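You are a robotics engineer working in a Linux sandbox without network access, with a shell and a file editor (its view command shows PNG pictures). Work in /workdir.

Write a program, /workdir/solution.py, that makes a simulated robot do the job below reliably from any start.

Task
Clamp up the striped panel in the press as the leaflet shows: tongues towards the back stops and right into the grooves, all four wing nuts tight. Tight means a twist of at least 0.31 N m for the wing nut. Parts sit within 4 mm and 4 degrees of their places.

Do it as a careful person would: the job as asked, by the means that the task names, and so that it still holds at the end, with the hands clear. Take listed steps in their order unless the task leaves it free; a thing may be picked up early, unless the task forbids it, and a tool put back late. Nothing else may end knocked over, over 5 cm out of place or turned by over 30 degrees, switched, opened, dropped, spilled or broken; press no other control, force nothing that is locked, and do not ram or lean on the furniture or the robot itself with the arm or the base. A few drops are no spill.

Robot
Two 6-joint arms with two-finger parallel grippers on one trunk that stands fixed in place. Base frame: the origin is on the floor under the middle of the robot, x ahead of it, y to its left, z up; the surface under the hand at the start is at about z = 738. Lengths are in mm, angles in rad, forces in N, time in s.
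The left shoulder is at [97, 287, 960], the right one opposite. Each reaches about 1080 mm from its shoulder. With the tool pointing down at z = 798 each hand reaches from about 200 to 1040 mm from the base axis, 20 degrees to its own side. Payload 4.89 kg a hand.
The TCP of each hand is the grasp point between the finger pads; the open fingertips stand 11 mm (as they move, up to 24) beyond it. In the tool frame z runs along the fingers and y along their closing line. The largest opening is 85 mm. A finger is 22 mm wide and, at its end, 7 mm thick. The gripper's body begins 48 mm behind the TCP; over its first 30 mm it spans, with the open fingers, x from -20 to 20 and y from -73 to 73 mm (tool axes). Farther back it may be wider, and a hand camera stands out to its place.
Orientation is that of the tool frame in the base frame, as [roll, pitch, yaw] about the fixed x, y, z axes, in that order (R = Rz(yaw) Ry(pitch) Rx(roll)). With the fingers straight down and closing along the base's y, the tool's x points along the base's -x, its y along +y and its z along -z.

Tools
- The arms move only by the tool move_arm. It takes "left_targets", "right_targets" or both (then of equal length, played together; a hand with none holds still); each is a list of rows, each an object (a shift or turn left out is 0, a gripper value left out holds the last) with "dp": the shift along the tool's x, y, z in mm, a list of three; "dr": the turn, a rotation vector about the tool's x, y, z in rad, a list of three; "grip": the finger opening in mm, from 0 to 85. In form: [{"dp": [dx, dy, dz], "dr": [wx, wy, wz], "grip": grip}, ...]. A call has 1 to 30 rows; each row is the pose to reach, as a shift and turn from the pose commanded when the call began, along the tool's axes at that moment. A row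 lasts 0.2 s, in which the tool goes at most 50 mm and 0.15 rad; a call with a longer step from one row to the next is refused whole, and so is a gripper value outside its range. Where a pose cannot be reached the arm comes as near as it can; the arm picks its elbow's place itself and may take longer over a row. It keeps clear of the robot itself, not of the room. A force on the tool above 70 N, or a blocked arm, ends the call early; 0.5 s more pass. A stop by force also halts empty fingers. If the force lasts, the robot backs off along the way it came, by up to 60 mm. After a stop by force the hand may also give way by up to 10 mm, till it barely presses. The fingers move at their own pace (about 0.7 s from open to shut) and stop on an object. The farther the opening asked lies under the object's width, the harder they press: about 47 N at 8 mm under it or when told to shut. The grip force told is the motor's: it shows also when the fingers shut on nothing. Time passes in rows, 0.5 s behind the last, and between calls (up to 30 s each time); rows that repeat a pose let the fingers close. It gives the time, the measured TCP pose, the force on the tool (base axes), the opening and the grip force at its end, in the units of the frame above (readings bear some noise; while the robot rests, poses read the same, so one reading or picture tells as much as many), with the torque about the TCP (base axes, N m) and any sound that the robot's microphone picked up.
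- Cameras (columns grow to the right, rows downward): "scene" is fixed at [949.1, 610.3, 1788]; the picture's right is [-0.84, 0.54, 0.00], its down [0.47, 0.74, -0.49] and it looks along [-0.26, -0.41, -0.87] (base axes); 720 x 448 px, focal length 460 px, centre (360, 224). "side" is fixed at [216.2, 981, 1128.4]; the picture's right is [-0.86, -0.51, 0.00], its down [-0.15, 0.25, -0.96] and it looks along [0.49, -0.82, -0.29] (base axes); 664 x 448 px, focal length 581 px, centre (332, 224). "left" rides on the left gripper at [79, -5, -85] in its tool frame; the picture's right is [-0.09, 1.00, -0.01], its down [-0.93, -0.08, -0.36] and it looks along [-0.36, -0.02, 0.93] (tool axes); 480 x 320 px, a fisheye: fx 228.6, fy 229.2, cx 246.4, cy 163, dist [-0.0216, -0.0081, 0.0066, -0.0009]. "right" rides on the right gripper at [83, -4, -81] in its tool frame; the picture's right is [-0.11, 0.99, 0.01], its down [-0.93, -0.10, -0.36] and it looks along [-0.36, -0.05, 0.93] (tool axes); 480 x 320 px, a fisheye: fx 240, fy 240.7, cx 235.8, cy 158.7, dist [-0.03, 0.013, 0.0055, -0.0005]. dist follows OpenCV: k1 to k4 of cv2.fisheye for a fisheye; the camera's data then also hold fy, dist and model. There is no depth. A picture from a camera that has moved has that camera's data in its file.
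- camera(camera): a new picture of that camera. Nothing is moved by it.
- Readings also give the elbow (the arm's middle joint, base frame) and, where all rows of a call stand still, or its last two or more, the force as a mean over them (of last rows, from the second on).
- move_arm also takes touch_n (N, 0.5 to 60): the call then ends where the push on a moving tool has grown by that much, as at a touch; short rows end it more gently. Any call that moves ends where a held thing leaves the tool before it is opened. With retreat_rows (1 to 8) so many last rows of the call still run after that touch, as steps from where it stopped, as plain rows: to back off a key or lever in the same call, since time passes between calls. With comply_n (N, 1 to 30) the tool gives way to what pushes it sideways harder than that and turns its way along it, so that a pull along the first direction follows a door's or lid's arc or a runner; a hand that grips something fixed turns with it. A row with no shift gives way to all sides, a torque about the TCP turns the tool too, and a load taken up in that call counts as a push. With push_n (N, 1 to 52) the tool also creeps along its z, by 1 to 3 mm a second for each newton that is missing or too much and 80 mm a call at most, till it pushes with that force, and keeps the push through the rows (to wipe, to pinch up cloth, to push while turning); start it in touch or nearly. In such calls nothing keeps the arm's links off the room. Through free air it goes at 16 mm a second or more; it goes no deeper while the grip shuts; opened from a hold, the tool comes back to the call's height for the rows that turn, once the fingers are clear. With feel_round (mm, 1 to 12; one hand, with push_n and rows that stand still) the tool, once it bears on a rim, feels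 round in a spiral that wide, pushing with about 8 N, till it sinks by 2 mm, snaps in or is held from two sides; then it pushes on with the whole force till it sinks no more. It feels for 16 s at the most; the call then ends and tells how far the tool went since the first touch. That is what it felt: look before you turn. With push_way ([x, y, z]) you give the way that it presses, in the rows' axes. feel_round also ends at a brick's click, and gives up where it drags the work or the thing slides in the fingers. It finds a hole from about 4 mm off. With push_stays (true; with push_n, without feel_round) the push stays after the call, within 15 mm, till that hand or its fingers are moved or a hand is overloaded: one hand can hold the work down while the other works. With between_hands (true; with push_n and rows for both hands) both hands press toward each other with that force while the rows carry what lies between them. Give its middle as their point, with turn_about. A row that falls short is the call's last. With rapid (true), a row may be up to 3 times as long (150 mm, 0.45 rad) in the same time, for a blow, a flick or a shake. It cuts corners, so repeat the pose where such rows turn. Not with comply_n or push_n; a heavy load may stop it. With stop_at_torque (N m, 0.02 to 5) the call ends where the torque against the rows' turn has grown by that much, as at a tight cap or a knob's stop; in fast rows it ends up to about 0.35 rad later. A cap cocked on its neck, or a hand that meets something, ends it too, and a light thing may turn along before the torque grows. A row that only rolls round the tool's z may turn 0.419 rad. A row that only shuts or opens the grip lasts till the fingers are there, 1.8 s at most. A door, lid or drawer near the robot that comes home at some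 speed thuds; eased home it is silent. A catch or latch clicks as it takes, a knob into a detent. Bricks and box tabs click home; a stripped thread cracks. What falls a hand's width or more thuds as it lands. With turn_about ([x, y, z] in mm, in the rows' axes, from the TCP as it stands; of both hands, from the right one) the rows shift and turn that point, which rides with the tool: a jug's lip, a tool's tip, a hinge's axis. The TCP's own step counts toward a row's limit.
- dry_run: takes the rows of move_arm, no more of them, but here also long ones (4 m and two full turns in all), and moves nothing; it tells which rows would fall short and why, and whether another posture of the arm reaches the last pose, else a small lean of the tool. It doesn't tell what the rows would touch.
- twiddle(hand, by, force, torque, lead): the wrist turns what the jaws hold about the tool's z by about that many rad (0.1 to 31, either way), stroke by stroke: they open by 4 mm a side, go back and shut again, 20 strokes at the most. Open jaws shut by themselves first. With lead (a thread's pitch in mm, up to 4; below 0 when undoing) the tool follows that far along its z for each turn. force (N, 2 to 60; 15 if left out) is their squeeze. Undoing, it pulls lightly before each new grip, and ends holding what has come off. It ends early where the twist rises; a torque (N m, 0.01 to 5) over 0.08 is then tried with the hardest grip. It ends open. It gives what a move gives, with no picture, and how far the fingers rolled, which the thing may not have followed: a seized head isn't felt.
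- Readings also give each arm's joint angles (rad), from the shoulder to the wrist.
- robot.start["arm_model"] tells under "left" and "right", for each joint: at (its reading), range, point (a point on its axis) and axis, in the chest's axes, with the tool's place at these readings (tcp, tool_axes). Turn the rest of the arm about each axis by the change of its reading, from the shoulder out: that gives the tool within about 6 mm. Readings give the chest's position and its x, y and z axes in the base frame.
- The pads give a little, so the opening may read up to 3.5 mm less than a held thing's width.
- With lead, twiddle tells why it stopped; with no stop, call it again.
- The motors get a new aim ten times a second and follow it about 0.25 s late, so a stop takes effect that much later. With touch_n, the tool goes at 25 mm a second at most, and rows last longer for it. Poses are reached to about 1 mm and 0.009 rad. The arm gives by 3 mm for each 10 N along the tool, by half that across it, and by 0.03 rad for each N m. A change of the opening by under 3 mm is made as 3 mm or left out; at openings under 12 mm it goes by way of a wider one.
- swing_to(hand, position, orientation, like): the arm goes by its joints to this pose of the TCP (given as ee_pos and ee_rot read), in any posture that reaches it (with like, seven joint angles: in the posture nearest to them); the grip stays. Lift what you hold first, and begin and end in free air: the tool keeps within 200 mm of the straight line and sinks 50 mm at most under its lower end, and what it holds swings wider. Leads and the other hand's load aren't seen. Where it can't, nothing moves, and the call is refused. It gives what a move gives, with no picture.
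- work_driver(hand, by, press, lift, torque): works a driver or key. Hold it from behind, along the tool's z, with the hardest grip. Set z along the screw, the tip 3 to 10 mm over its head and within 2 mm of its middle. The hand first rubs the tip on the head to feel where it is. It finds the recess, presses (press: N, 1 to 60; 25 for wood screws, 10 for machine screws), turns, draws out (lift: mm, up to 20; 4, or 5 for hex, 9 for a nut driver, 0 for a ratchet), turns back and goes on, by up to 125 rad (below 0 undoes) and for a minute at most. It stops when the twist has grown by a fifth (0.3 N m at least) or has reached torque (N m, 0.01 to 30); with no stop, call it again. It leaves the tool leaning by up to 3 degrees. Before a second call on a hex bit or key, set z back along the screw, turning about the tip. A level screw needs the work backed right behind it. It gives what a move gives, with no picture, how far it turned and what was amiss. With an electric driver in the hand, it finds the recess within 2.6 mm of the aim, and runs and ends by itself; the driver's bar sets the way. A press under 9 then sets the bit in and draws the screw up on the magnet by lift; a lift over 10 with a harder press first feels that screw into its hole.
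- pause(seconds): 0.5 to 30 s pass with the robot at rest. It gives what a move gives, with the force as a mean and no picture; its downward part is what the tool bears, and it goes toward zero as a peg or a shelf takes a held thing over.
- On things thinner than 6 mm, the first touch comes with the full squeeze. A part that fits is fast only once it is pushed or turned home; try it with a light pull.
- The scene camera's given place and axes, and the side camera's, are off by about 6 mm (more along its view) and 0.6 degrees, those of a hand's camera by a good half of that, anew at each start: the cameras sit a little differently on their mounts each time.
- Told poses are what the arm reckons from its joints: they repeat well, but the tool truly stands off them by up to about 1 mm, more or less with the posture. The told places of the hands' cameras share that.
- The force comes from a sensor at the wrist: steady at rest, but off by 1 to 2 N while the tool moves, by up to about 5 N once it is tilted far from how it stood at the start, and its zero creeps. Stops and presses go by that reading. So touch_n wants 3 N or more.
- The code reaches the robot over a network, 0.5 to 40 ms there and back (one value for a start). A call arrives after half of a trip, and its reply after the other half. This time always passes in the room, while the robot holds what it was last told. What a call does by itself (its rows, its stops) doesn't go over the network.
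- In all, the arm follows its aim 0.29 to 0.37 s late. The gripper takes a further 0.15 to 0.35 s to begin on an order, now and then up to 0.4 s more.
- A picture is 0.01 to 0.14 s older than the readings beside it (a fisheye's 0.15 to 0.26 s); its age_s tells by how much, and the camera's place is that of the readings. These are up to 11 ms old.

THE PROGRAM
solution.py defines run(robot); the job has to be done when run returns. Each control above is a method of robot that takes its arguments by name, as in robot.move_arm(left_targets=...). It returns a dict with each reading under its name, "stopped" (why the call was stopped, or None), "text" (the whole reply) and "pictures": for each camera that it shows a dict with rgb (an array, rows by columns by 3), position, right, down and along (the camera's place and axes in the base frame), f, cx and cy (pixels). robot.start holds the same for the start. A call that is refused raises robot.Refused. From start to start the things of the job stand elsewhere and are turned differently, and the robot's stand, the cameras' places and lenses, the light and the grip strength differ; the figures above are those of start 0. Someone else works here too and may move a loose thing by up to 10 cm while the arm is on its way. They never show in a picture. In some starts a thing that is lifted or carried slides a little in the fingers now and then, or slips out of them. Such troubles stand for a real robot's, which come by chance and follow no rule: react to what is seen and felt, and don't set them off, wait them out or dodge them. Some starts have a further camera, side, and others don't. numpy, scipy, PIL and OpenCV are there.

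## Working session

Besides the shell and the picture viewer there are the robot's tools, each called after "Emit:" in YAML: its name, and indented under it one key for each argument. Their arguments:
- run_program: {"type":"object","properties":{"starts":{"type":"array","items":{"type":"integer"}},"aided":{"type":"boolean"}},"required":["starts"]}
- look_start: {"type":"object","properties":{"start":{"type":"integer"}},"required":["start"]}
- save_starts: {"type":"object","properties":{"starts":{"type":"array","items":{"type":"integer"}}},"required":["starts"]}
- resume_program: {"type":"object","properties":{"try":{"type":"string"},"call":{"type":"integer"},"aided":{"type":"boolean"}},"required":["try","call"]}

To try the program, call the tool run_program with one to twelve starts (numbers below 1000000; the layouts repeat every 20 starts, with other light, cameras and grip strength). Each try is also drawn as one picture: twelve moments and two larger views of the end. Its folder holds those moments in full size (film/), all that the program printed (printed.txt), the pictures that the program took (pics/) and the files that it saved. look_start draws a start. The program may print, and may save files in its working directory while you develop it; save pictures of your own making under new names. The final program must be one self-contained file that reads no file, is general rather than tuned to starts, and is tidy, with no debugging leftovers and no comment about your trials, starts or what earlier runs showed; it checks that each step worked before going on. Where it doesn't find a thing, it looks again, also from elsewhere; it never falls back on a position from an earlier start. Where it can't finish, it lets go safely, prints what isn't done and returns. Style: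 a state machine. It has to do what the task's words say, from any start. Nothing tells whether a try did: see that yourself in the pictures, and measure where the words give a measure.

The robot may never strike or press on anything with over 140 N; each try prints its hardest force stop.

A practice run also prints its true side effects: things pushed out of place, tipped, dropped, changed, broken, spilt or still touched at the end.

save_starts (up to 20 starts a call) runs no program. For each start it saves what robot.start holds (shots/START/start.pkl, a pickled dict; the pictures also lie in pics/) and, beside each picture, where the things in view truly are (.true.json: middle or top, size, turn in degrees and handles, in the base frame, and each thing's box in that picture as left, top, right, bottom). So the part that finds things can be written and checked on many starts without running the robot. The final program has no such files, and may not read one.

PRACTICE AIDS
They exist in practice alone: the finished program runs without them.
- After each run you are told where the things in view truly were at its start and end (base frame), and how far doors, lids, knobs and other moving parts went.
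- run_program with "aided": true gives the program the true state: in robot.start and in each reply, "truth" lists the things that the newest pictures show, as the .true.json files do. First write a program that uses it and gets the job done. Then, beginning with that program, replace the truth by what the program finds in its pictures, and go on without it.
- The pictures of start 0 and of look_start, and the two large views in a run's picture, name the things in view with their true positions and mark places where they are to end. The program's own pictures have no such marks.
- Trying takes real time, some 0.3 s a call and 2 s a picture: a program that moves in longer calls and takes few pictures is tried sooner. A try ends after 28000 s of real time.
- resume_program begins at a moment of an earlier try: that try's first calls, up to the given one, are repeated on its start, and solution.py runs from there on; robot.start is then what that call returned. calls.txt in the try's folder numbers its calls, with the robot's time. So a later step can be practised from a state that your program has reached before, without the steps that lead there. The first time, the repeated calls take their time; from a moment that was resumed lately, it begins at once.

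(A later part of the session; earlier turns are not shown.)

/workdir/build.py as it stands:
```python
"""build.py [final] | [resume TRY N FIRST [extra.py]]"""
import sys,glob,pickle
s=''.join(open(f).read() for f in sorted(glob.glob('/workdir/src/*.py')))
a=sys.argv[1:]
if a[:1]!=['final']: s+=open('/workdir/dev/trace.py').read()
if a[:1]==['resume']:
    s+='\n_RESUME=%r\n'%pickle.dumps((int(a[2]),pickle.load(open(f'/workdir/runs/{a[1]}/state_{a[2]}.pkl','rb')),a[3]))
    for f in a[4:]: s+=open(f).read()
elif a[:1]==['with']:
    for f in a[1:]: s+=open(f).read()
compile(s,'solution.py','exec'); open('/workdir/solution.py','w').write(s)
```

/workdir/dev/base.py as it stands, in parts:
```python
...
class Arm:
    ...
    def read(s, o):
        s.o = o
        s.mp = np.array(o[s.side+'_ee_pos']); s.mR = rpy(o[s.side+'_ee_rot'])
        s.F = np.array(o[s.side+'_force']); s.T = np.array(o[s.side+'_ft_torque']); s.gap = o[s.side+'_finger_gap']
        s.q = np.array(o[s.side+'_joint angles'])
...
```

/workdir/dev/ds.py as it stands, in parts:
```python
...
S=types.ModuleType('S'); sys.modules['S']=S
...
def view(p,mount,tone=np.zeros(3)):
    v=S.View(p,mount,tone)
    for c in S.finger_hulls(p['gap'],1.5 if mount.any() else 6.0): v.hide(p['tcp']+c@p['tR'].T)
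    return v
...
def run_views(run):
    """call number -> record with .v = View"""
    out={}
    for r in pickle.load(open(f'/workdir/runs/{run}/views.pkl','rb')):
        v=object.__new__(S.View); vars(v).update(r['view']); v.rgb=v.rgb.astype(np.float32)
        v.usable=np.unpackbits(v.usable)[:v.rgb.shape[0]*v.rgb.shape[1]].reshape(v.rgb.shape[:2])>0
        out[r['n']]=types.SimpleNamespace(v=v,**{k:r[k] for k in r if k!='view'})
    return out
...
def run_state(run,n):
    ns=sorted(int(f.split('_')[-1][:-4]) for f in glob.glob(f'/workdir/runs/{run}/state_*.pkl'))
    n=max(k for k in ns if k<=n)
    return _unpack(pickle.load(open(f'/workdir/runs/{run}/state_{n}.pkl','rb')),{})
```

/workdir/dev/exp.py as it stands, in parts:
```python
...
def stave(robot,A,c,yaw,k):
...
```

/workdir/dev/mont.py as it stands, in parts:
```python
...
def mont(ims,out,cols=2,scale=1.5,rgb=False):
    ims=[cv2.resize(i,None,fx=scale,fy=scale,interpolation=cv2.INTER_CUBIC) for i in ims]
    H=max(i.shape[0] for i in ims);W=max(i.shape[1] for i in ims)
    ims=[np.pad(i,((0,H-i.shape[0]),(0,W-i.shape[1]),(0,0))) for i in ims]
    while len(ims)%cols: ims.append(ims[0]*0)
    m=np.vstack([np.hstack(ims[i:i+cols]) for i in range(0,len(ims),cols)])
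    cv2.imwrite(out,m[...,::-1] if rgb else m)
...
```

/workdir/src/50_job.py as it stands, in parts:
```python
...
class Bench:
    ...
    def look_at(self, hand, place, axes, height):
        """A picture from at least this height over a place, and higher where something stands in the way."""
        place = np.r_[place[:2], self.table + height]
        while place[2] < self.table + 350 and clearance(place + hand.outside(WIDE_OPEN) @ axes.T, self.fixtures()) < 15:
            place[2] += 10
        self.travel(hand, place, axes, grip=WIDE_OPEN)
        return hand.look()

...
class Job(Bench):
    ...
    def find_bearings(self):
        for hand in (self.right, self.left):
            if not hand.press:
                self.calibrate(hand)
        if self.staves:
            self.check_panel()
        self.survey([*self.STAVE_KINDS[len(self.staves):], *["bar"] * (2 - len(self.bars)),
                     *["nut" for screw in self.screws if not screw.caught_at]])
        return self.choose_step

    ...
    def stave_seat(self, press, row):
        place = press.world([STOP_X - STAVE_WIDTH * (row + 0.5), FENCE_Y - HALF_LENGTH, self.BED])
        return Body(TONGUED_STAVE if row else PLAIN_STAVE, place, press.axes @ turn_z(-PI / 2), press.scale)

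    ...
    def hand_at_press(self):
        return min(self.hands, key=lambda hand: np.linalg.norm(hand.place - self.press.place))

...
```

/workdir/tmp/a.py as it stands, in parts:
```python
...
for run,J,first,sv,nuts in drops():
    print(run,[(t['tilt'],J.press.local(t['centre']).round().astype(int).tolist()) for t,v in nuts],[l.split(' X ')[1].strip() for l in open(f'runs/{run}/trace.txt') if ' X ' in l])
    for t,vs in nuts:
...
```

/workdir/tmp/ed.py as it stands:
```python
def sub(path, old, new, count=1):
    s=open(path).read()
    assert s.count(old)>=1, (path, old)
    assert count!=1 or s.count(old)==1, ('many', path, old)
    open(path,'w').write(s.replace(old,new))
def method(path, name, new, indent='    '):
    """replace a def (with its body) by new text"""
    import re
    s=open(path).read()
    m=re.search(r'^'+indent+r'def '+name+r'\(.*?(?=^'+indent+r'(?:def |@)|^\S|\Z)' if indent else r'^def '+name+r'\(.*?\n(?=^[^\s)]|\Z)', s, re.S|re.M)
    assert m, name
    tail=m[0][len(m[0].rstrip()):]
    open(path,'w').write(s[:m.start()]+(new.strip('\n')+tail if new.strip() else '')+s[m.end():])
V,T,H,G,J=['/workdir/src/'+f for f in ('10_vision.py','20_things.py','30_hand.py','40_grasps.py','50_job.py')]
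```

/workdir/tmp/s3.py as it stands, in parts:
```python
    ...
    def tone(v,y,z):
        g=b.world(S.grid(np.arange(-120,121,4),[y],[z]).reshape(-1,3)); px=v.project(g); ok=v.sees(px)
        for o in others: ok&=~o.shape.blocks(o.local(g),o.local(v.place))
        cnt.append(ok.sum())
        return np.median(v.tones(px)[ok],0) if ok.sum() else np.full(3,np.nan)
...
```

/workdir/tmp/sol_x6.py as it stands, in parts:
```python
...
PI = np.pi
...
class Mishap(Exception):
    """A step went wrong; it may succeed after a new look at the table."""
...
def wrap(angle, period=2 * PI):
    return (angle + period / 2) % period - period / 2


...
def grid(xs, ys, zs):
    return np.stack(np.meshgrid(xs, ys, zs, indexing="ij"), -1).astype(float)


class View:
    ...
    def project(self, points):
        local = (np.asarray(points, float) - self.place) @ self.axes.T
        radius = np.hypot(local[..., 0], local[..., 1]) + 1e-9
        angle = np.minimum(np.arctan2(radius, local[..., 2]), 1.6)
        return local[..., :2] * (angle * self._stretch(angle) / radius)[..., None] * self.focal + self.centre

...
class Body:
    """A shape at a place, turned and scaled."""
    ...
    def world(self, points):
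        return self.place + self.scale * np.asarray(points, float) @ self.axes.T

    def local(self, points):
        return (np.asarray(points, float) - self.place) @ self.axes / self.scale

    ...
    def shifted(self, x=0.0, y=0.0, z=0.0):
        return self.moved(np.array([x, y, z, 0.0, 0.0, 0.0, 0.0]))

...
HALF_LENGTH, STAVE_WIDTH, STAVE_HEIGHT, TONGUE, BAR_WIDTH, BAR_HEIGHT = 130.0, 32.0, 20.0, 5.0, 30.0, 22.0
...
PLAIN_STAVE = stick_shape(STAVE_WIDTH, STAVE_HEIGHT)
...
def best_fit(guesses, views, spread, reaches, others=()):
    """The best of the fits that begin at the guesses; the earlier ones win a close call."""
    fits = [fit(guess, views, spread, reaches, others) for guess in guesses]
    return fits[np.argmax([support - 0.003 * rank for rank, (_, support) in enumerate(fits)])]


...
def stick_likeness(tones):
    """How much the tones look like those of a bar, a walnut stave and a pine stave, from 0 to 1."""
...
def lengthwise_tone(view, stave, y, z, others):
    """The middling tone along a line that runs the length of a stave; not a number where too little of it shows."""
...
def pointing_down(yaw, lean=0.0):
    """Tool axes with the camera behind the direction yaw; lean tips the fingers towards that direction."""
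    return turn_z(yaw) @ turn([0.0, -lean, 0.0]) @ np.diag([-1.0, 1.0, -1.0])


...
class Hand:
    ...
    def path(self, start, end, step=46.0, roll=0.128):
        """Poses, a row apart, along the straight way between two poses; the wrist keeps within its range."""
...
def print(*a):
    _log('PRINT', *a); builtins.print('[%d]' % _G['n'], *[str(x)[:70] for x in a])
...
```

```bash
cd /workdir && sed -n 1,75p src/20_things.py
```

```text
# ---------------------------------------------------------------- the things of the job, at nominal size

RAIL_Y, RAIL_TOP, STOP_X, FENCE_Y, FENCE_END, STUD_X, STUD_TOP = 80.0, 34.4, 85.8, 130.4, -64.2, 112.4, 85.0
HALF_LENGTH, STAVE_WIDTH, STAVE_HEIGHT, TONGUE, BAR_WIDTH, BAR_HEIGHT = 130.0, 32.0, 20.0, 5.0, 30.0, 22.0
HUB_RADIUS, HUB_HEIGHT, BORE_RADIUS, WING_SPAN, WING_TIP_HEIGHT, WING_HEIGHT = 9.5, 12.0, 3.75, 42.4, 16.0, 23.0


def rectangle(x0, x1, y0, y1, z):
    corners = [(x0, y0, z), (x0, y1, z), (x1, y1, z), (x1, y0, z)]
    return list(zip(corners, corners[1:] + corners[:1]))


def press_shape():
    """The origin lies on the table between the studs, x points to the back stops and y to the side fence."""
    plate = 5.5
    boxes = [((-129.0, -119.6, 0.0), (129.7, 139.4, plate)), ((FENCE_END, FENCE_Y, plate), (85.0, 139.0, 49.0))]
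    for y in (-RAIL_Y, RAIL_Y):
        boxes += [((-126.7, y - 14.5, plate), (127.9, y + 14.5, RAIL_TOP)),
                  ((STOP_X, y - 14.5, RAIL_TOP), (97.4, y + 14.5, 50.1))]
    label = rectangle(-122.8, -102.1, -45.3, 45.3, plate + 0.2)
    studs = list(itertools.product((-STUD_X, STUD_X), (-RAIL_Y, RAIL_Y)))
    return Shape(boxes, [(x, y, 3.6, RAIL_TOP, STUD_TOP) for x, y in studs], [(x, y, STUD_TOP, 3.6) for x, y in studs],
                 label + [line for box in boxes for line in Shape.box_edges(box)])


def stick_shape(width, height, tongue=False, holes=False):
    """A stave or a bar: the origin lies under its middle, x runs along it and the tongue points along y."""
    boxes = [((-HALF_LENGTH, -width / 2, 0.0), (HALF_LENGTH, width / 2, height))]
    lines = rectangle(-HALF_LENGTH, HALF_LENGTH, -width / 2, width / 2, height)
    if tongue:
        boxes.append(((-HALF_LENGTH, width / 2, 7.0), (HALF_LENGTH, width / 2 + TONGUE, 13.0)))
        lines.append(((-HALF_LENGTH, width / 2 + TONGUE, 13.0), boxes[1][1]))
    return Shape(boxes, rings=[(x, 0.0, height, 4.6) for x in (-STUD_X, STUD_X) if holes], lines=lines)


def nut_shape():
    """The origin lies under the hub, and the wings stand along x."""
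    wings = [((9.0, -2.35, 6.0), (20.5, 2.35, 22.5)), ((-20.5, -2.35, 6.0), (-9.0, 2.35, 22.5))]
    crests = [((side * 10.5, y, WING_HEIGHT), (side * 20.0, y, WING_HEIGHT)) for side in (-1, 1) for y in (-2.35, 2.35)]
    return Shape(wings, [(0.0, 0.0, HUB_RADIUS, 0.0, HUB_HEIGHT)],
                 [(0.0, 0.0, HUB_HEIGHT, radius) for radius in (HUB_RADIUS, BORE_RADIUS)], crests, spacing=2.0)


def nut_mesh():
    """The corners of a nut, and its faces from one wing to the other as (corner numbers, outward direction)."""
    def prism(low, high):
        first, count, middle = len(corners), len(low), (low + high).mean(0) / 2
        corners.extend([*low, *high])
        sides = [[i, (i + 1) % count, (i + 1) % count + count, i + count] for i in range(count)]
        for face in (first + np.array(face) for face in [*sides, range(count), range(count, 2 * count)]):
            a, b, c = (corners[i] for i in face[:3])
            yield face, np.cross(b - a, c - a) * np.sign(np.cross(b - a, c - a) @ (a - middle))

    corners = []
    circle = np.array([turn_z(angle)[0] for angle in np.arange(14) * PI / 7])
    wing = np.array([(9, 0, 4.5), (13, 0, 4.5), (21.3, 0, 16), (20.5, 0, 21), (18, 0, 23), (12, 0, 23), (8, 0, 14)])
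    wings = [list(prism(wing * [side, 1, 1] - [0, 2.35, 0], wing * [side, 1, 1] + [0, 2.35, 0])) for side in (-1, 1)]
    hub, bore = (list(prism(circle * radius, circle * radius + UP * HUB_HEIGHT)) for radius in (HUB_RADIUS, BORE_RADIUS))
    return np.array(corners), wings[0] + hub + bore[-2:] + wings[1]


PRESS, NUT = press_shape(), nut_shape()
NUT_CORNERS, NUT_FACES = nut_mesh()
UPRIGHT, UPSIDE_DOWN = np.eye(3), turn([PI, 0, 0])
ON_ITS_SIDE = [turn([tilt, 0, 0]) @ turn_z(roll) for tilt, roll in ((2.147, 0), (PI / 2, 0), (PI / 2, 0.34), (PI / 2, -0.34))]
PLAIN_STAVE = stick_shape(STAVE_WIDTH, STAVE_HEIGHT)
TONGUED_STAVE = stick_shape(STAVE_WIDTH, STAVE_HEIGHT, tongue=True)
BAR = stick_shape(BAR_WIDTH, BAR_HEIGHT, holes=True)
LEAFLET, LEAFLET_LEAN = Shape([((0.0, -200.0, 0.0), (70.0, 200.0, 282.0))]), 0.43


# ---------------------------------------------------------------- finding things in pictures
```

```bash
cd /workdir && cat dev/dbg.py dev/mont.py | head -50; cat > tmp/v1.py <<'EOF'
import sys; sys.path.insert(0,'dev')
from ds import *
ims=[]
for run,n in (('030_start97',319),('030_start95',961),('030_start93',319),('030_start82',730)):
    R=run_views(run); r=R[n]
    im=cv2.resize(r.v.rgb.astype(np.uint8),None,fx=1.6,fy=1.6,interpolation=cv2.INTER_CUBIC)
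    ims.append(im)
    j=run_state(run,n); print(run,r.hand,j.press.local(r.v.place))
from PIL import Image
Image.fromarray(np.vstack([np.hstack(ims[:2]),np.hstack(ims[2:])])).save('tmp/v1.png')
EOF
python3 tmp/v1.py
```

```text
import cv2,numpy as np
def draw(S,view,bodies,scale=2,reach=2,crop=None):
    im=cv2.resize(view.rgb.astype(np.uint8),None,fx=scale,fy=scale,interpolation=cv2.INTER_CUBIC)
    m=cv2.resize(view.usable.astype(np.uint8),None,fx=scale,fy=scale,interpolation=cv2.INTER_NEAREST)
    cv2.drawContours(im,cv2.findContours(m,cv2.RETR_LIST,cv2.CHAIN_APPROX_NONE)[0],-1,(0,0,255),1)
    for b in bodies:
        M=S.EdgeMatch(view,b,reach,[o for o in bodies if o is not b])
        px=view.project(b.world(M.points))
        for p,w,o in zip(px,M.weights,M.offsets):
            q=tuple(int(round(v)) for v in (p+.5)*scale-.5)
            cv2.circle(im,q,1,(0,255,255) if w>.1 and abs(o)<.5 else (255,255,0) if w>.1 and abs(o)<1 else (255,0,255),-1)
    return im
import sys,cv2,numpy as np
def mont(ims,out,cols=2,scale=1.5,rgb=False):
    ims=[cv2.resize(i,None,fx=scale,fy=scale,interpolation=cv2.INTER_CUBIC) for i in ims]
    H=max(i.shape[0] for i in ims);W=max(i.shape[1] for i in ims)
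    ims=[np.pad(i,((0,H-i.shape[0]),(0,W-i.shape[1]),(0,0))) for i in ims]
    while len(ims)%cols: ims.append(ims[0]*0)
    m=np.vstack([np.hstack(ims[i:i+cols]) for i in range(0,len(ims),cols)])
    cv2.imwrite(out,m[...,::-1] if rgb else m)
if __name__=='__main__':
    out,cols,scale=sys.argv[1:4]
    ims=[]
    for f in sys.argv[4:]:
        i=cv2.imread(f); cv2.putText(i,f.split('/')[-1][:-4],(4,12),0,0.4,(0,255,255),1); ims.append(i)
    mont(ims,out,int(cols),float(scale))
030_start97 left [   6.67 -105.65  259.08]
030_start95 right [  7.87 -99.45 252.15]
030_start93 right [   3.8  -101.24  264.36]
030_start82 left [   3.27 -102.83  247.76]
```

View /workdir/tmp/v1.png

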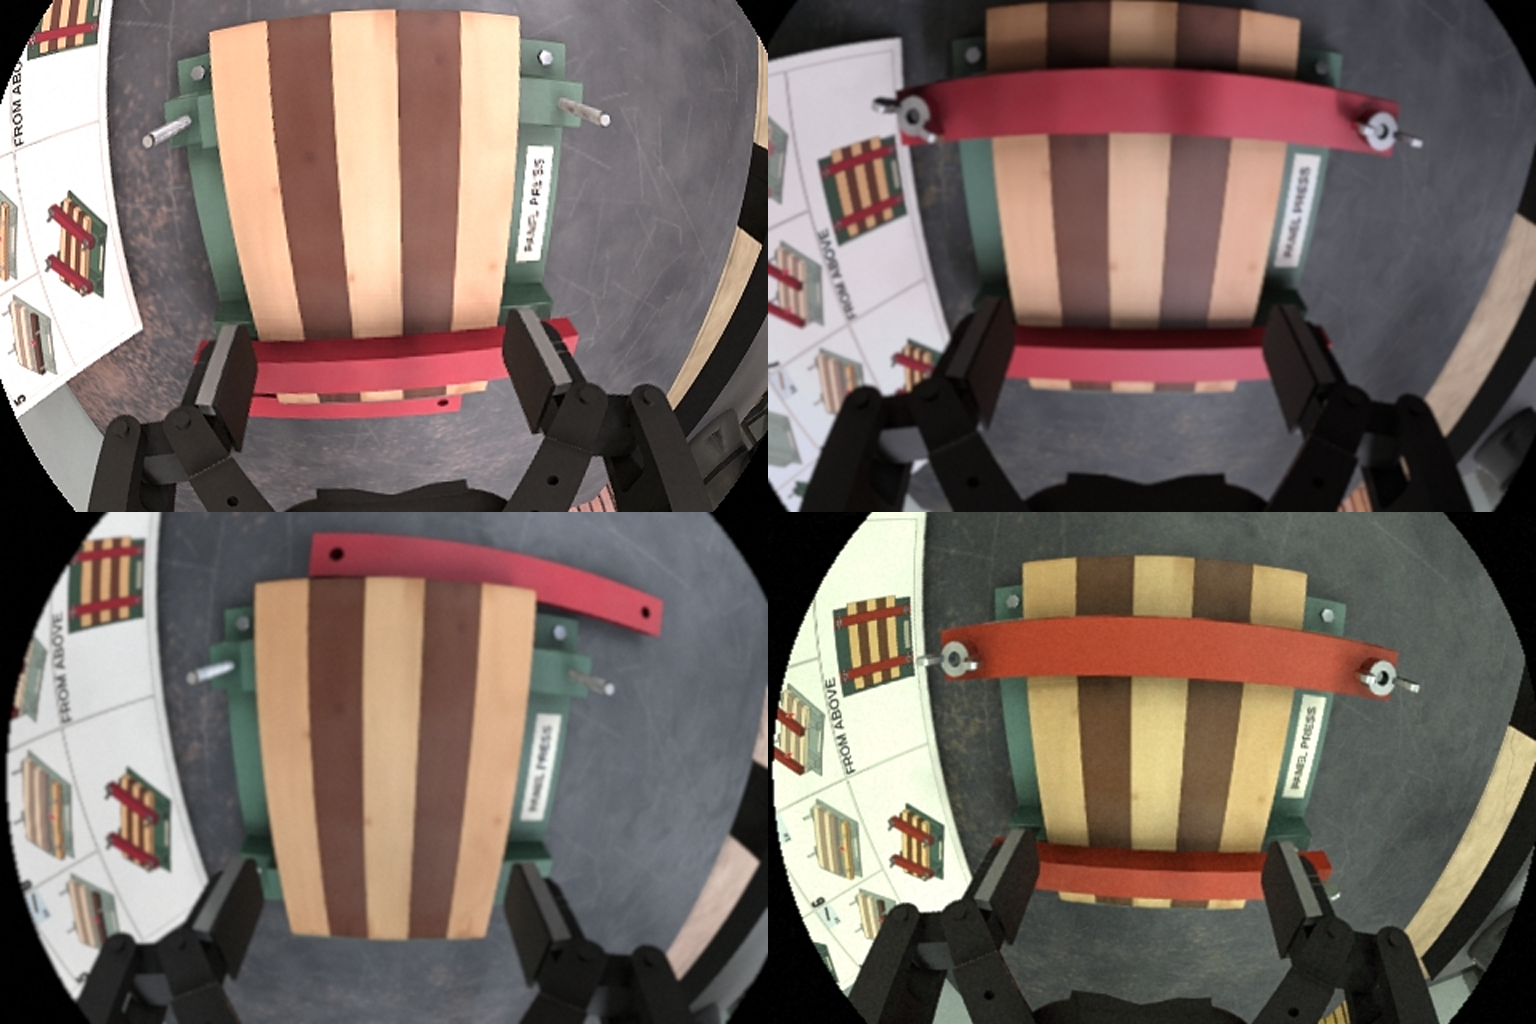

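```bash
cd /workdir && sed -n 75,290p src/20_things.py
```

```text
def best_fit(guesses, views, spread, reaches, others=()):
    """The best of the fits that begin at the guesses; the earlier ones win a close call."""
    fits = [fit(guess, views, spread, reaches, others) for guess in guesses]
    return fits[np.argmax([support - 0.003 * rank for rank, (_, support) in enumerate(fits)])]


def steepest(views, place, count):
    """The views that look most steeply down on a place."""
    showing = [view for view in views if view.sees(view.project(place))]
    return sorted(showing, key=lambda view: -unit(view.place - place)[2])[:count]


def find_press(view, floor):
    """The press in one picture from above, roughly, or None."""
    plan = Plan([view], WORK_AREA, floor + RAIL_TOP / 2, 2.5)
    redness = ndimage.gaussian_filter(plan.tones[..., 1], 1.2)
    below = plan.seen & (np.linalg.norm(plan.points[..., :2] - view.place[:2], axis=2) < 400)
    centre, sides, angle = cv2.minAreaRect(plan.largest_patch(below & (redness < np.median(redness[below]) - 0.13)))
    if min(sides) < 200 or max(sides) > 350:
        return None
    guesses = [Body(PRESS, [centre[0] - 4, centre[1] - shift, floor], turn_z(wrap(np.radians(angle), PI / 2)), scale)
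               for scale in (0.94, 1.0, 1.06) for shift in (3, 10, 17, 24)]
    return best_fit(guesses, [view], [20, 20, 0, 0, 0, 0.1, 0.08], (8, 5, 3, 2))[0]


def find_leaflet(views, press):
    """The leaning face of the leaflet that stands behind the press, or None."""
    plan = Plan(views, WORK_AREA, press.place[2], 3.0)
    lightness, redness, yellowness = np.moveaxis(plan.tones, -1, 0)
    behind = (abs(press.local(plan.points)[..., :2] - [260, 0]) < [120, 480]).all(-1)
    outline = plan.largest_patch(ndimage.binary_closing((lightness > 0.35) & (redness + yellowness < 0.15) & behind,
                                                        np.ones((1, 41))))
    hull = cv2.approxPolyDP(cv2.convexHull(outline), 6, True)[:, 0]
    edges = np.roll(hull, -1, axis=0) - hull
    front = np.argmin(edges @ press.axes[:2, 1])
    axes = turn_z(np.arctan2(edges[front, 0], -edges[front, 1]))
    depth, across = ((outline - hull[front]) @ axes[:2, :2]).T
    foot = across[depth < 12]
    if np.ptp(foot) < 150:
        return None
    middle = np.r_[hull[front], press.place[2]] + axes[:, 1] * (foot.min() + foot.max()) / 2
    return Body(LEAFLET, middle, axes @ turn([0.0, LEAFLET_LEAN, 0.0]), (np.ptp(foot) + 8) / 400)


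def stick_likeness(tones):
    """How much the tones look like those of a bar, a walnut stave and a pine stave, from 0 to 1."""
    lightness, redness, yellowness = np.moveaxis(tones, -1, 0)
    red_excess = np.exp(lightness) * (np.exp(redness) - 1)
    return {"bar": ramp(redness, 0.38, 0.52) * np.maximum(ramp(red_excess, 0.45, 0.75), ramp(redness, 0.9, 1.2)),
            "walnut": ramp(redness, 0.05, 0.22) * ramp(redness, 0.62, 0.48) * ramp(lightness, 0.45, 0.22)
            * ramp(lightness, -0.9, -0.55),
            "pine": ramp(lightness, 0.18, 0.42) * ramp(redness + yellowness, 0.0, 0.1)}


def find_sticks(views, area, floor, scale):
    """The staves and bars that lie level at the height floor, as (clearness, kind, body), the clearest first."""
    plan = Plan(views, area, floor + STAVE_HEIGHT * scale, 3.5)
    likeness = stick_likeness(plan.tones)
    layers = np.stack(list(likeness.values()), -1).astype(np.float32)
    x, y = plan.offsets(HALF_LENGTH * scale + 15)
    yaws, scores = np.radians(np.arange(-90, 90, 3)), []
    for yaw in yaws:
        outside = np.maximum(abs(x * np.cos(yaw) + y * np.sin(yaw)) - HALF_LENGTH * scale,
                             abs(y * np.cos(yaw) - x * np.sin(yaw)) - STAVE_WIDTH / 2 * scale)
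        scores.append(plan.contrast(layers, outside < 0, (outside > 3) & (outside < 15)))
    found = []
    for kind, score in zip(likeness, np.moveaxis(np.array(scores), -1, 0)):
        while (best := score.max()) > 0.35:
            index, row, col = np.unravel_index(score.argmax(), score.shape)
            body = Body(BAR if kind == "bar" else PLAIN_STAVE, [*plan.points[row, col, :2], floor], turn_z(yaws[index]), scale)
            score[:, (abs(body.local(plan.points))[..., :2] < [HALF_LENGTH + 15, 26]).all(-1)] = 0
            body, support = best_fit([body.shifted(shift) for shift in (0, -6, 6)], steepest(views, body.place, 3),
                                     [5, 3, 0, 0, 0, 0.03, 0], (3, 2))
            found.append((best * support, kind, body))
    return sorted((entry for entry in found if entry[0] > 0.2), key=lambda entry: -entry[0])


def resting_nut(place, attitude, yaw, scale):
    """A nut that lies in one of its stable attitudes, with its middle over a place on some level face."""
    axes = turn_z(yaw) @ attitude
    foot = place - scale * np.r_[axes[:2, 2] * WING_HEIGHT / 2, (NUT_CORNERS @ axes[2]).min()]
    return Body(NUT, foot, axes, scale)


def find_standing_nuts(views, area, floor, scale):
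    """The nuts that stand at the height floor, as (clearness, body): each a light ring round a dark bore."""
    plan = Plan(views, area, floor + HUB_HEIGHT * scale, 1.25)
    blue = plan.tones[..., 0] - plan.tones[..., 2]
    x, y = plan.offsets(15 * scale) / scale
    radius = np.hypot(x, y)
    ring = (radius > 5.2) & (radius < 8.2)
    contrasts = [plan.contrast(blue, ring & (side > 0.7 * radius), radius < 2.5) for side in (x, y, -x, -y)]
    contrasts.append(2 * plan.contrast(blue, ring, (radius > 11) & (radius < 14)))
    score = np.min(contrasts, axis=0) * ndimage.minimum_filter(plan.seen, 15)
    found = []
    for cell in plan.peaks(score, 0.18):
        place = np.r_[plan.points[cell][:2], floor]
        turned = [resting_nut(place, UPRIGHT, yaw, scale) for yaw in np.radians(np.arange(0, 180, 3))]
        crests = np.array([body.world(grid([-17, -14, 14, 17], [-1, 1], [WING_HEIGHT]).reshape(-1, 3)) for body in turned])
        shine = sum(view.tones(view.project(crests))[..., 0].mean(1) for view in steepest(views, place, 2))
        found.append((score[cell], turned[np.argmax(shine)]))
    return found


def find_lying_nuts(views, area, floor, scale):
    """The nuts that lie on their side at the height floor, as (clearness, body): each two light wings and a hub."""
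    plan = Plan(views, area, floor + HUB_RADIUS * scale, 2.0)
    blue = plan.tones[..., 0] - plan.tones[..., 2]
    offsets = plan.offsets(30 * scale) / scale
    yaws, scores = np.arange(24) * PI / 12, []
    for yaw in yaws:
        x, y = np.tensordot(turn_z(-yaw)[:2, :2], offsets, 1)
        spots = np.array([np.hypot(x - 14.5, y + 3), np.hypot(x + 14.5, y + 3), np.hypot(x, y - 3)])
        around = (spots.min(0) > 9) & ((abs(x) > 14) | (abs(y - 5) > 8))
        scores.append(np.min([plan.contrast(blue, spot < 4.5, around & (spot < 14)) for spot in spots], axis=0))
    ring = abs(np.hypot(*offsets) - 28) < 2
    unrest = np.subtract(*(ndimage.percentile_filter(blue, share, footprint=ring) for share in (85, 15)))
    score = (2 * np.max(scores, axis=0) - 1.5 * unrest) * ndimage.minimum_filter(plan.seen, 23)
    return [(score[cell], resting_nut(np.r_[plan.points[cell][:2], floor], ON_ITS_SIDE[1],
                                      yaws[np.argmax([layer[cell] for layer in scores])], scale))
            for cell in plan.peaks(score, 0.18)]


class NutMatch:
    """Tells what share of all that stands out near a place is explained by a nut whose faces are each of one colour."""

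    def __init__(self, views, place):
        self.patches = []
        for view in steepest(views, place, 3):
            middle = view.project(place)
            radius = int(36 * view.focal[0] / np.linalg.norm(view.place - place))
            pixels = np.rint(middle) + np.moveaxis(np.mgrid[-radius:radius + 1, -radius:radius + 1][::-1], 0, -1)
            ground = cv2.medianBlur(view.rgb.astype(np.uint8), 2 * int(0.7 * radius) + 1)
            ground = cv2.remap(ground, pixels.astype(np.float32), None, cv2.INTER_NEAREST)
            used = view.sees(pixels) & (np.linalg.norm(pixels - middle, axis=2) < radius)
            colours = np.log(view.colours(pixels)[used] + 40.0)
            oddness = np.sum((colours - np.log(ground[used] + 40.0)) ** 2, axis=1)
            self.patches.append((view, pixels[0, 0], used, colours, oddness))

    def share(self, nut):
        shares = []
        for view, origin, used, colours, oddness in self.patches:
            eye, labels = nut.local(view.place), np.zeros(used.shape, np.uint8)
            corners = np.rint((view.project(nut.world(NUT_CORNERS)) - origin) * 16).astype(np.int32)
            for label, (face, outwards) in enumerate(NUT_FACES[::1 if eye[0] > 0 else -1], 1):
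                if (eye - NUT_CORNERS[face[0]]) @ outwards > 0:
                    cv2.fillConvexPoly(labels, corners[face], label, shift=4)
            covered = labels[used] > 0
            labels, colours = labels[used][covered], colours[covered]
            even = sum(np.bincount(labels, channel) ** 2 / np.maximum(np.bincount(labels), 1) for channel in colours.T)
            shares.append((oddness[covered].sum() - np.sum(colours ** 2) + even.sum()) / oddness.sum())
        return sum(shares) / max(len(shares), 1)

    def fit(self, guess):
        """Slides and turns a nut about the upright until it fits best; gives it with its share."""
        def moved(change):
            spin = turn_z(change[2] / 15)
            return Body(NUT, guess.middle + [*change[:2], 0] + spin @ (guess.place - guess.middle), spin @ guess.axes, guess.scale)

        best = optimize.minimize(lambda change: -self.share(moved(change)), np.zeros(3), method="Nelder-Mead",
                                 options={"initial_simplex": 2.5 * np.eye(4, 3), "xatol": 0.15, "fatol": 0.01})
        return moved(best.x), -best.fun


def identify_nut(views, place, scale):
    """The nut that lies near a place on a level face, in whatever attitude, and how well it fits."""
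    area = [(middle - 32, middle + 32) for middle in place[:2]]
    guesses = [resting_nut(place, UPRIGHT, 0.0, scale)]
    guesses += [body for _, body in find_standing_nuts(views, area, place[2], scale)[:1]]
    for _, body in find_standing_nuts(views, area, place[2] + (WING_HEIGHT - HUB_HEIGHT) * scale, scale)[:1]:
        guesses += [resting_nut(np.r_[body.place[:2], place[2]], UPSIDE_DOWN, yaw, scale) for yaw in np.arange(6) * PI / 6]
    for _, body in find_lying_nuts(views, area, place[2], scale)[:1]:
        guesses += [resting_nut(np.r_[body.middle[:2], place[2]], attitude, body.yaw + yaw, scale)
                    for attitude in ON_ITS_SIDE for yaw in np.arange(6) * PI / 3]
    return max(map(NutMatch(views, place + UP * HUB_HEIGHT).fit, guesses), key=lambda found: found[1])


def find_nuts(views, area, floor, scale):
    """The nuts that lie at the height floor, as (clearness, kind, body)."""
    found = []
    for clearness, guess in find_standing_nuts(views, area, floor, scale) + find_lying_nuts(views, area, floor, scale):
        body, share = identify_nut(views, np.r_[guess.middle[:2], floor], scale)
        found.append((np.sqrt(clearness) * share, "nut", body))
    return found


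def lengthwise_tone(view, stave, y, z, others):
    """The middling tone along a line that runs the length of a stave; not a number where too little of it shows."""
    points = stave.world(grid(np.arange(-120, 121, 3), [y], [z]).reshape(-1, 3))
    pixels = view.project(points)
    shown = view.sees(pixels)
    for other in others:
        shown &= ~other.blocks(points, view.place)
    return np.median(view.tones(pixels)[shown], axis=0) if shown.sum() >= 10 else np.full(3, np.nan)


def tongue_sign(view, stave, side, others):
    """From straight above: how much wood colour lies beside an edge, against that of the top (a tongue gives over 0.4)."""
    tones = np.array([lengthwise_tone(view, stave, side * y, z, others) for y, z in ((19.0, 13.0), (10.0, STAVE_HEIGHT))])
    warmth = np.exp(tones[:, 0]) * (np.exp(tones[:, 1]) - np.exp(-tones[:, 2]))
    return float(warmth[0] / warmth[1])


def groove_sign(view, stave, side, others):
    """From the side: by how much the middle of an edge is darker than both its lips (a plain edge gives about 0)."""
    lightness = np.array([lengthwise_tone(view, stave, side * STAVE_WIDTH / 2, z, others)[0] for z in range(3, 18)])
    return float(np.max(np.minimum(lightness[:-10], lightness[10:]) - lightness[5:-5]))
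```

```bash
cd /workdir && cat > tmp/e6.py <<'EOF'
from ed import *
s=open(T).read()
s+='''

def end_overrun(view, stave):
    """From above: by how much the wood runs on beyond the end at the body's +x, up to the first clear change of tone."""
    places = np.arange(HALF_LENGTH - 12, HALF_LENGTH + 30, 0.25)
    tones = np.median(view.tones(view.project(stave.world(grid(places, np.arange(-10, 11), [STAVE_HEIGHT])[:, :, 0]))), axis=1)
    change = np.linalg.norm(ndimage.gaussian_filter1d(tones, 4, axis=0, order=1), axis=1)
    clear = (change > 0.3 * change.max()) & (change == ndimage.maximum_filter1d(change, 13))
    return places[np.argmax(clear)] - HALF_LENGTH
'''
open(T,'w').write(s)
EOF
cd tmp && python3 e6.py && cd .. && cat > tmp/v2.py <<'EOF'
import sys,re; sys.path.insert(0,'dev')
from ds import *
for run in sorted(glob.glob('runs/030_*')):
    run=run[5:]; R=run_views(run); out=[]
    for l in open(f'runs/{run}/trace.txt'):
        if ' check_panel' in l:
            n=int(l.split()[0]); m=eval(l[l.index('['):]); j=run_state(run,n); r=R[n]
            h=j.left if r.hand=='left' else j.right
            e=[S.end_overrun(r.v,j.stave_seat(h.press,k)) for k in range(len(m))]
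            red=[S.stick_likeness(S.lengthwise_tone(r.v,b,0,22,[]))['bar'] for b in j.bars]
            out.append(' '.join('%.1f'%x for x in e)+''.join(' r%.1f'%x for x in red))
    print(run,' | '.join(out))
EOF
python3 tmp/v2.py
```

```text
030_start80 -0.5 | -0.5 -0.8 | 0.0 0.0 0.2 | 0.0 -0.2 0.2 0.2 | 0.0 0.0 0.5 0.2 7.8 | -0.2 -0.2 0.0 20.5 -0.2 | -0.2 -0.2 0.2 0.0 -0.2 r1.0 | -0.2 -0.2 0.0 0.0 -0.2 r1.0 r1.0 | -0.2 -0.2 0.0 -0.2 -0.5 r1.0 r1.0 | 0.0 0.0 0.2 0.2 0.0 r1.0 r1.0 | -0.2 -0.5 0.0 0.0 -0.2 r1.0 r1.0
030_start81 -0.2 | 0.0 0.0 | 0.0 -0.2 0.2 | 0.2 0.0 0.2 0.0 | 0.0 -0.2 -0.2 -0.8 7.2 | 0.2 0.0 0.0 -0.5 -0.2 | -0.2 -0.5 -0.5 -1.0 -0.8 r0.9 | 0.0 -0.5 -0.2 -0.5 -0.2 r1.0 | 0.2 -0.5 0.0 -0.5 -0.2 r1.0 r1.0 | 0.0 -0.5 0.0 -0.5 -0.2 r1.0 r1.0 | 0.2 -0.2 0.0 -0.5 -0.2 r1.0 r1.0 | 0.0 -0.5 -0.2 -0.5 -0.2 r1.0 r1.0 | 0.2 -0.5 0.0 -0.5 -0.2 r1.0 r1.0
030_start82 -1.8 | 26.2 -0.2 | 26.5 0.0 -0.5 | 26.2 0.0 -0.2 -0.2 | 0.0 0.0 0.2 0.0 6.5 | 0.0 -0.5 -3.5 -8.8 -0.5 | 0.0 0.0 0.2 0.0 0.0 r1.0 | 0.2 0.0 0.2 0.0 0.0 r1.0 r1.0 | 0.0 -0.5 -9.2 -8.5 -0.5 r1.0 r1.0 | 0.2 0.0 0.2 0.2 0.0 r1.0 | 0.0 -0.2 -8.2 -8.8 -0.8 r1.0 | -0.2 -0.5 -1.5 -10.0 -0.5 r1.0 | 0.0 -0.2 -8.5 -10.5 -0.5 r1.0 | -0.2 -0.5 -2.0 -9.5 -0.5 r1.0 | 0.0 -0.2 -10.2 -8.8 -0.5 r1.0
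030_start90 0.2 | 0.5 0.0 | 0.2 -0.2 | 0.5 0.0 | 0.2 -0.2 0.0 | 0.2 0.0 0.0 | 0.5 0.0 0.2 -0.2 | 0.2 -0.2 0.0 -0.8 | 0.2 -0.2 0.0 -0.2 7.8 | 0.2 -0.2 0.0 -0.5 -0.2 | 0.2 -0.2 0.0 -0.2 -0.2 | 0.2 -0.2 0.2 -0.2 0.0 | 0.5 0.0 0.5 0.0 0.0 r1.0 | 0.5 -0.5 0.2 0.5 0.0 r1.0 r1.0 | 0.2 -0.2 0.2 0.2 0.0 r1.0 r1.0 | 0.2 -0.5 0.0 0.2 -0.2 r1.0 r1.0 | 0.0 -0.8 -0.2 0.0 -0.2 r1.0 r1.0
030_start93 0.5 | 1.0 -0.2 | 0.8 -0.5 | 0.8 -0.2 | 1.0 -0.2 | 0.5 -0.5 | 0.8 -0.2 0.5 | 0.8 -0.2 0.5 0.0 | 1.0 -0.2 0.8 0.5 10.2 | 0.5 -0.8 0.2 -0.5 0.5 | 0.8 -0.5 0.5 -0.8 0.5 | 0.8 -0.5 0.5 -0.5 0.5 | 0.8 -0.5 0.5 -0.5 0.5 | 0.5 -0.5 0.5 -0.5 0.5 | 0.5 -0.5 0.2 -0.5 0.5 | 0.8 -0.5 0.5 -0.5 0.5 r1.0 | 0.5 -0.2 0.0 -0.2 0.0 r1.0 r1.0 | 0.8 -0.2 0.0 -0.2 0.2 r1.0 r1.0 | 0.5 -0.2 0.0 0.0 0.0 r1.0 r1.0 | 0.5 -0.2 0.0 -0.2 0.0 r1.0 r1.0
030_start95 0.5 | 0.8 0.2 | 0.8 0.5 0.8 | 0.5 -0.2 0.2 | 0.8 0.0 0.8 2.8 | 0.2 -1.0 -1.0 1.8 | 0.5 0.0 0.5 0.2 7.5 | 0.5 -0.8 -0.5 0.5 0.2 | 0.5 -0.5 -0.2 0.2 0.0 | 0.5 -0.2 0.5 0.0 0.2 r0.9 | 0.5 -0.2 0.5 -0.2 0.0 r1.0 r1.0 | 0.2 -1.2 -1.0 -0.2 -0.2 r1.0 r1.0 | 0.5 -6.5 -0.5 0.0 0.2 r1.0 r1.0 | 0.5 -0.2 0.0 0.0 0.2 r1.0 r1.0 | 0.5 0.0 0.5 0.0 0.2 r1.0 r1.0 | 0.5 0.0 0.5 0.0 0.2 r1.0 r1.0 | 0.8 -0.5 -0.5 0.0 0.2 r1.0 r1.0
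030_start97 0.0 | 0.0 -0.2 | 0.0 -0.5 -0.5 | -0.8 0.0 -0.2 | -0.8 -0.2 -0.5 -0.2 | -0.8 -0.8 -0.2 -0.8 | -0.8 -0.8 -0.2 -0.8 | -0.8 -1.0 -0.2 -0.8 | -0.5 -0.5 -0.2 -0.5 6.8 | -0.8 -0.5 -0.2 -0.8 -0.5 | -0.8 -0.8 -0.2 -0.8 -0.8 r1.0 | -0.5 -0.8 -0.5 -0.2 -0.5 r1.0 | -1.0 -1.0 -0.8 -0.8 -0.8 r1.0 r1.0 | -0.5 -0.5 -0.5 -0.2 -0.5 r1.0 r1.0 | -0.8 -0.8 -0.8 -0.5 -0.5 r1.0 r1.0 | -1.0 -0.8 -0.8 -0.5 -0.8 r1.0 r1.0 | -1.0 -1.0 -1.0 -0.5 -1.0 r1.0 r1.0 | -0.8 -0.8 -0.8 -1.0 -0.8 r1.0 r1.0
030_start99 0.8 | 0.0 0.0 | 0.0 -0.5 0.0 | 0.5 0.0 0.2 -0.2 | 0.2 -0.2 0.2 -0.2 8.2 | 0.2 0.0 0.2 0.2 0.0 | 0.0 0.0 0.2 0.0 -0.5 r1.0 | 0.2 -0.2 0.2 0.0 -0.2 r1.0 r1.0 | 0.0 -0.2 0.2 0.2 -0.5 r1.0 r1.0 | 0.2 -0.2 0.0 -0.2 -0.5 r1.0 r1.0 | 0.5 0.2 0.5 0.2 -0.2 r1.0 r1.0
```

```bash
cd /workdir && grep " check_panel" runs/030_start80/trace.txt | sed -n 6p | cut -c1-20; grep -n "Trouble\|PRINT" runs/030_start81/trace.txt; cat > tmp/v1.py <<'EOF'
import sys; sys.path.insert(0,'dev')
from ds import *
ims=[]
n80=[int(l.split()[0]) for l in open('runs/030_start80/trace.txt') if ' check_panel' in l][5]
for run,n in (('030_start80',n80),('030_start82',169),('030_start82',579),('030_start95',227)):
    R=run_views(run); r=R[n]
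    ims.append(r.v.rgb.astype(np.uint8)[:130,80:420])
mont(ims,'tmp/v1.png',2,2,True)
EOF
python3 tmp/v1.py
```

```text
 224  456.4 check_pa
1117: 934 1850.0 PRINT The panel is clamped up.
```

View /workdir/tmp/v1.png

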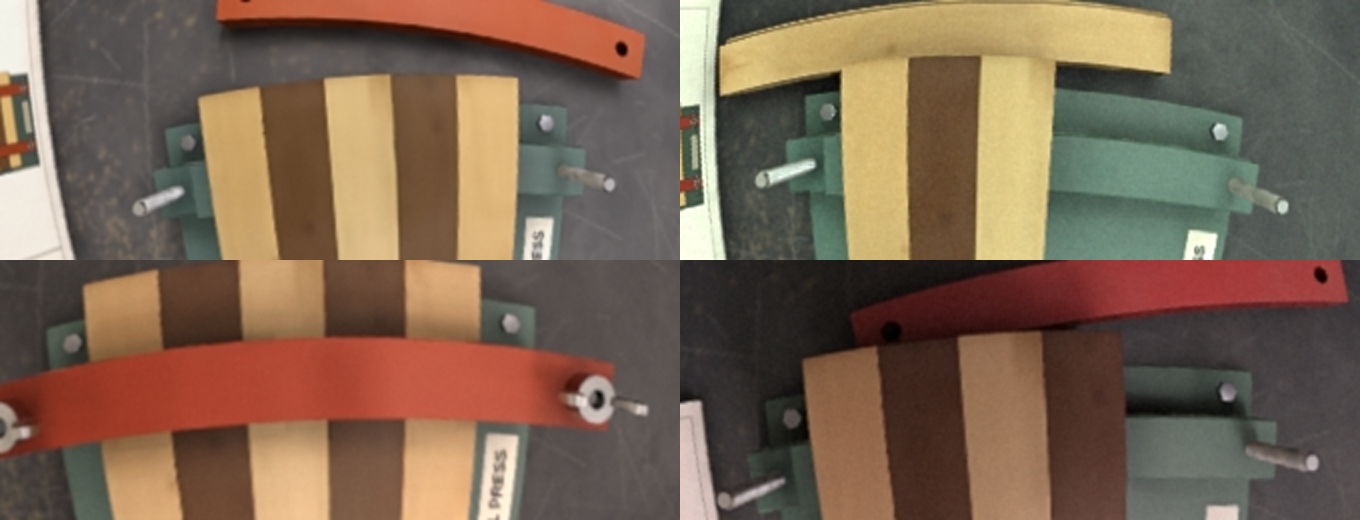

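```bash
cd /workdir && cat > tmp/e6.py <<'EOF'
from ed import *
method(T,'end_overrun','''
def end_shortfall(view, stave):
    """From above: by how much the wood stops short of the body's end at the fence, where the press's green begins."""
    shortfalls = np.arange(-6, 30, 0.25)
    points = stave.world(grid(shortfalls - HALF_LENGTH, np.arange(-6, 13), [STAVE_HEIGHT])[:, :, 0])
    redness = np.median(view.tones(view.project(points))[..., 1], axis=1)
    return shortfalls[np.argmax(ndimage.gaussian_filter1d(redness, 5, order=1))]
''','')
method(J,'check_panel','''
    def check_panel(self):
        """Sees from over the fence how the staves lie on the rails, and whether the bars are on their studs."""
        hand = self.hand_at_press()
        view = self.look_at(hand, hand.press.world([6, 48, 0]), pointing_down(hand.press.yaw - PI / 2), 185)
        for bar in self.bars:
            if stick_likeness(lengthwise_tone(view, bar, 0.0, BAR_HEIGHT, ()))["bar"] < 0.2:
                self.bars.remove(bar)
                raise Mishap("a bar is off its studs")
        for row in range(len(self.staves)):
            seat = self.stave_seat(hand.press, row)
            guesses = [Body(PLAIN_STAVE, seat.world([0, -across, 0]), seat.axes, seat.scale) for across in range(0, 26, 5)]
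            stave, support = best_fit(guesses, [view], [0, 5, 0, 0, 0, 0.03, 0], (4, 2, 2), [hand.press, *self.bars])
            if support < 0.5:
                raise Mishap("a stave cannot be made out on the rails")
            along = end_shortfall(view, stave)
            across = abs(seat.local(stave.place)[1]) + HALF_LENGTH * abs(wrap(stave.yaw - seat.yaw))
            self.staves[row], self.misfits[row] = stave.shifted(along), (along, across)
''')
EOF
cd tmp && python3 e6.py && cd .. && python3 build.py; for s in 80 81 90 93; do grep " stroke " runs/030_start$s/trace.txt | grep -v "twist 0.00" | awk '{printf "%s%s %s/%s/%s | ", substr($4,1,1),substr($5,1,1),$7,$10,$12} END{print ""}'; done; grep -h " stroke " runs/030_start*/trace.txt | awk '{print $12}' | sort -n | tail -3
```

```text
bl 0.21/8.82/0.12 | fl 0.07/8.85/0.12 | fl 1.93/9.47/0.64 | bl 0.13/8.86/0.63 | fl 0.80/9.72/1.67 | bl 0.24/8.94/1.36 | fl -0.03/9.72/1.57 | bl 0.02/8.94/1.32 | br 2.01/8.64/0.12 | fr 0.08/9.02/0.12 | fr 0.21/9.09/0.60 | br 1.24/9.04/1.15 | fr 0.05/9.10/1.20 | br 0.05/9.05/1.60 | 
bl 2.34/10.73/0.12 | fl 0.07/10.80/0.12 | fl 0.74/11.03/0.61 | bl 0.25/10.81/0.62 | fl 0.79/11.29/1.25 | bl 0.36/10.93/1.25 | fl 0.13/11.33/1.52 | bl 0.13/10.97/1.27 | fr 2.56/10.81/0.12 | br 1.78/10.57/0.12 | fr 0.16/10.86/0.61 | br 1.15/10.93/0.67 | fr 0.25/10.94/1.20 | br 0.65/11.14/2.30 | fr 0.13/10.98/1.31 | br -0.05/11.14/1.22 | 
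fl 2.14/12.49/0.12 | bl 0.23/12.07/0.12 | fl 1.50/12.97/0.72 | bl 0.17/12.13/0.72 | fl 0.66/13.18/1.28 | bl 0.44/12.27/1.37 | fl 0.05/13.20/1.28 | bl 0.01/12.27/1.28 | fr 1.44/12.45/0.12 | br 0.07/12.02/0.12 | fr 1.48/12.92/0.64 | br 0.10/12.05/0.61 | fr 0.90/13.21/1.22 | br 0.29/12.14/1.26 | fr -0.03/13.21/1.40 | br 0.06/12.16/1.22 | 
bl 2.99/8.95/0.12 | fl 0.22/8.89/0.12 | fl 2.06/9.55/0.62 | bl 0.15/9.00/0.73 | fl 0.81/9.81/2.16 | bl 0.15/9.05/1.49 | fl -0.03/9.81/1.65 | bl 0.03/9.05/1.26 | fr 2.58/8.82/0.12 | br 0.02/9.00/0.12 | fr 1.73/9.37/0.61 | br 0.10/9.03/0.83 | fr 0.17/9.43/2.28 | br 0.11/9.07/1.28 | 
2.16
2.28
2.30
```

```bash
cd /workdir && cat > dev/tq.py <<'EOF'
import sys,re,glob
for f in sorted(glob.glob(f'runs/{sys.argv[1]}*/trace.txt')):
    seq=[];on=False;nuts={}
    for l in open(f):
        if 'stop_at_torque' in l: seq=[]; on=True; continue
        m=re.search(r'Tz (\S+)',l)
        if m and on: seq.append(float(m[1]))
        m=re.search(r'stroke (\w)\w* (\w)\w* adv (\S+) half turns (\S+) twist (\S+)',l)
        if m:
            on=False
            if float(m[5]): nuts.setdefault(m[1]+m[2],[]).append(' '.join('%d'%round(10*t) for t in seq)+' @'+m[4])
    print(f.split('/')[1])
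    for k,v in nuts.items(): print('  ',k,' |'.join(v))
EOF
python3 dev/tq.py 030
```

```text
030_start80
   bl  @8.82 |4 7 @8.86 |4 7 11 12 12 14 @8.94 |6 9 13 @8.94
   fl  @8.85 |2 2 2 2 2 3 3 3 3 4 4 4 4 5 5 6 6 7 @9.47 |6 7 8 8 9 10 10 12 17 @9.72 |6 10 16 @9.72
   br  @8.64 |1 1 1 2 1 2 2 2 3 3 4 4 11 @9.04 |4 10 16 @9.05
   fr  @9.02 |5 0 1 3 6 @9.09 |4 9 12 @9.10
030_start81
   bl  @10.73 |4 5 6 6 @10.81 |4 8 10 10 11 10 12 @10.93 |4 8 10 10 12 13 @10.97
   fl  @10.80 |2 3 3 4 4 5 6 @11.03 |4 7 8 8 10 10 11 12 13 @11.29 |6 10 10 15 @11.33
   fr  @10.81 |3 4 5 6 @10.86 |3 7 8 10 10 12 @10.94 |4 8 10 11 10 13 @10.98
   br  @10.57 |1 1 2 2 2 3 4 5 5 6 6 @10.93 |4 6 8 8 10 11 12 12 23 @11.14 |7 12 @11.14
030_start82
   fl  @9.20 |2 2 2 3 3 4 4 5 5 6 7 @9.54 |8 0 0 0 0 0 0 1 0 0 0 1 0 0 1 6 0 0 0 0 1 0 0 1 4 7 11 12 @9.88 |0 0 2 8 11 15 @9.92
   bl  @9.05 |4 7 @9.08 |6 0 0 1 7 10 10 16 @9.18 |7 10 11 13 @9.20
030_start90
   fl  @12.49 |1 2 2 2 2 3 3 4 0 0 0 0 1 2 4 0 0 1 6 0 1 2 5 7 @12.97 |4 8 8 9 9 10 11 13 @13.18 |4 7 11 13 @13.20
   bl  @12.07 |4 6 7 @12.13 |5 10 10 10 11 12 14 @12.27 |4 8 13 @12.27
   fr  @12.45 |1 2 2 2 3 3 3 4 4 5 5 6 6 @12.92 |4 6 8 8 8 9 10 11 12 11 12 @13.21 |6 14 @13.21
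   br  @12.02 |6 @12.05 |3 7 10 10 11 11 13 @12.14 |5 9 12 12 @12.16
030_start93
   bl  @8.95 |5 7 @9.00 |5 9 9 15 @9.05 |5 8 12 @9.05
   fl  @8.89 |1 2 2 2 2 2 3 3 3 1 3 4 4 4 5 5 6 5 6 6 @9.55 |4 6 7 7 7 8 10 10 10 22 @9.81 |5 11 16 @9.81
   fr  @8.82 |2 2 2 2 3 3 3 1 4 4 4 4 5 5 6 6 6 @9.37 |4 6 6 23 @9.43
   br  @9.00 |5 9 @9.03 |5 9 11 12 13 @9.07
030_start95
   fl  @9.57 |2 2 2 3 4 4 5 6 6 @9.87 |6 7 7 8 8 9 10 11 10 12 13 @10.14 |5 11 12 @10.14
   bl  @9.03 |4 7 @9.07 |5 10 12 12 @9.10 |6 11 13 @9.12
   fr  @9.37 |2 2 3 3 4 4 5 5 6 @9.67 |5 6 6 6 8 8 10 10 11 11 12 @9.97 |5 10 10 12 @10.02
   br  @9.08 |6 @9.11 |7 12 14 @9.13 |6 11 14 @9.14
030_start97
   bl  @9.97 |3 7 @10.01 |0 9 13 @10.02 |6 12 @10.02
   fl  @9.89 |2 2 3 3 4 4 4 5 7 @10.19 |0 0 0 7 0 0 5 0 0 0 0 1 5 8 8 9 10 11 11 13 @10.55 |5 7 12 12 13 @10.61
   fr  @9.99 |2 3 4 4 4 5 6 @10.17 |3 7 7 8 8 9 9 10 10 11 10 10 10 13 @10.53 |11 3 8 13 @10.55
   br  @10.02 |4 7 @10.07 |6 11 14 @10.09 |0 7 11 14 @10.11
030_start99
   bl  @9.79 |4 5 5 7 @9.87 |5 9 10 10 11 12 @9.98 |5 9 12 12 @10.00
   fl  @9.86 |2 2 3 4 5 6 @10.05 |4 6 8 9 8 8 10 11 12 @10.23 |4 7 12 14 @10.25
   fr  @9.80 |5 6 @9.83 |4 6 9 10 10 13 @9.91 |6 9 13 @9.92
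   br  @9.60 |1 2 2 2 2 3 3 4 5 6 8 @9.93 |4 7 9 9 10 12 13 @10.08 |4 7 12 13 @10.09
```

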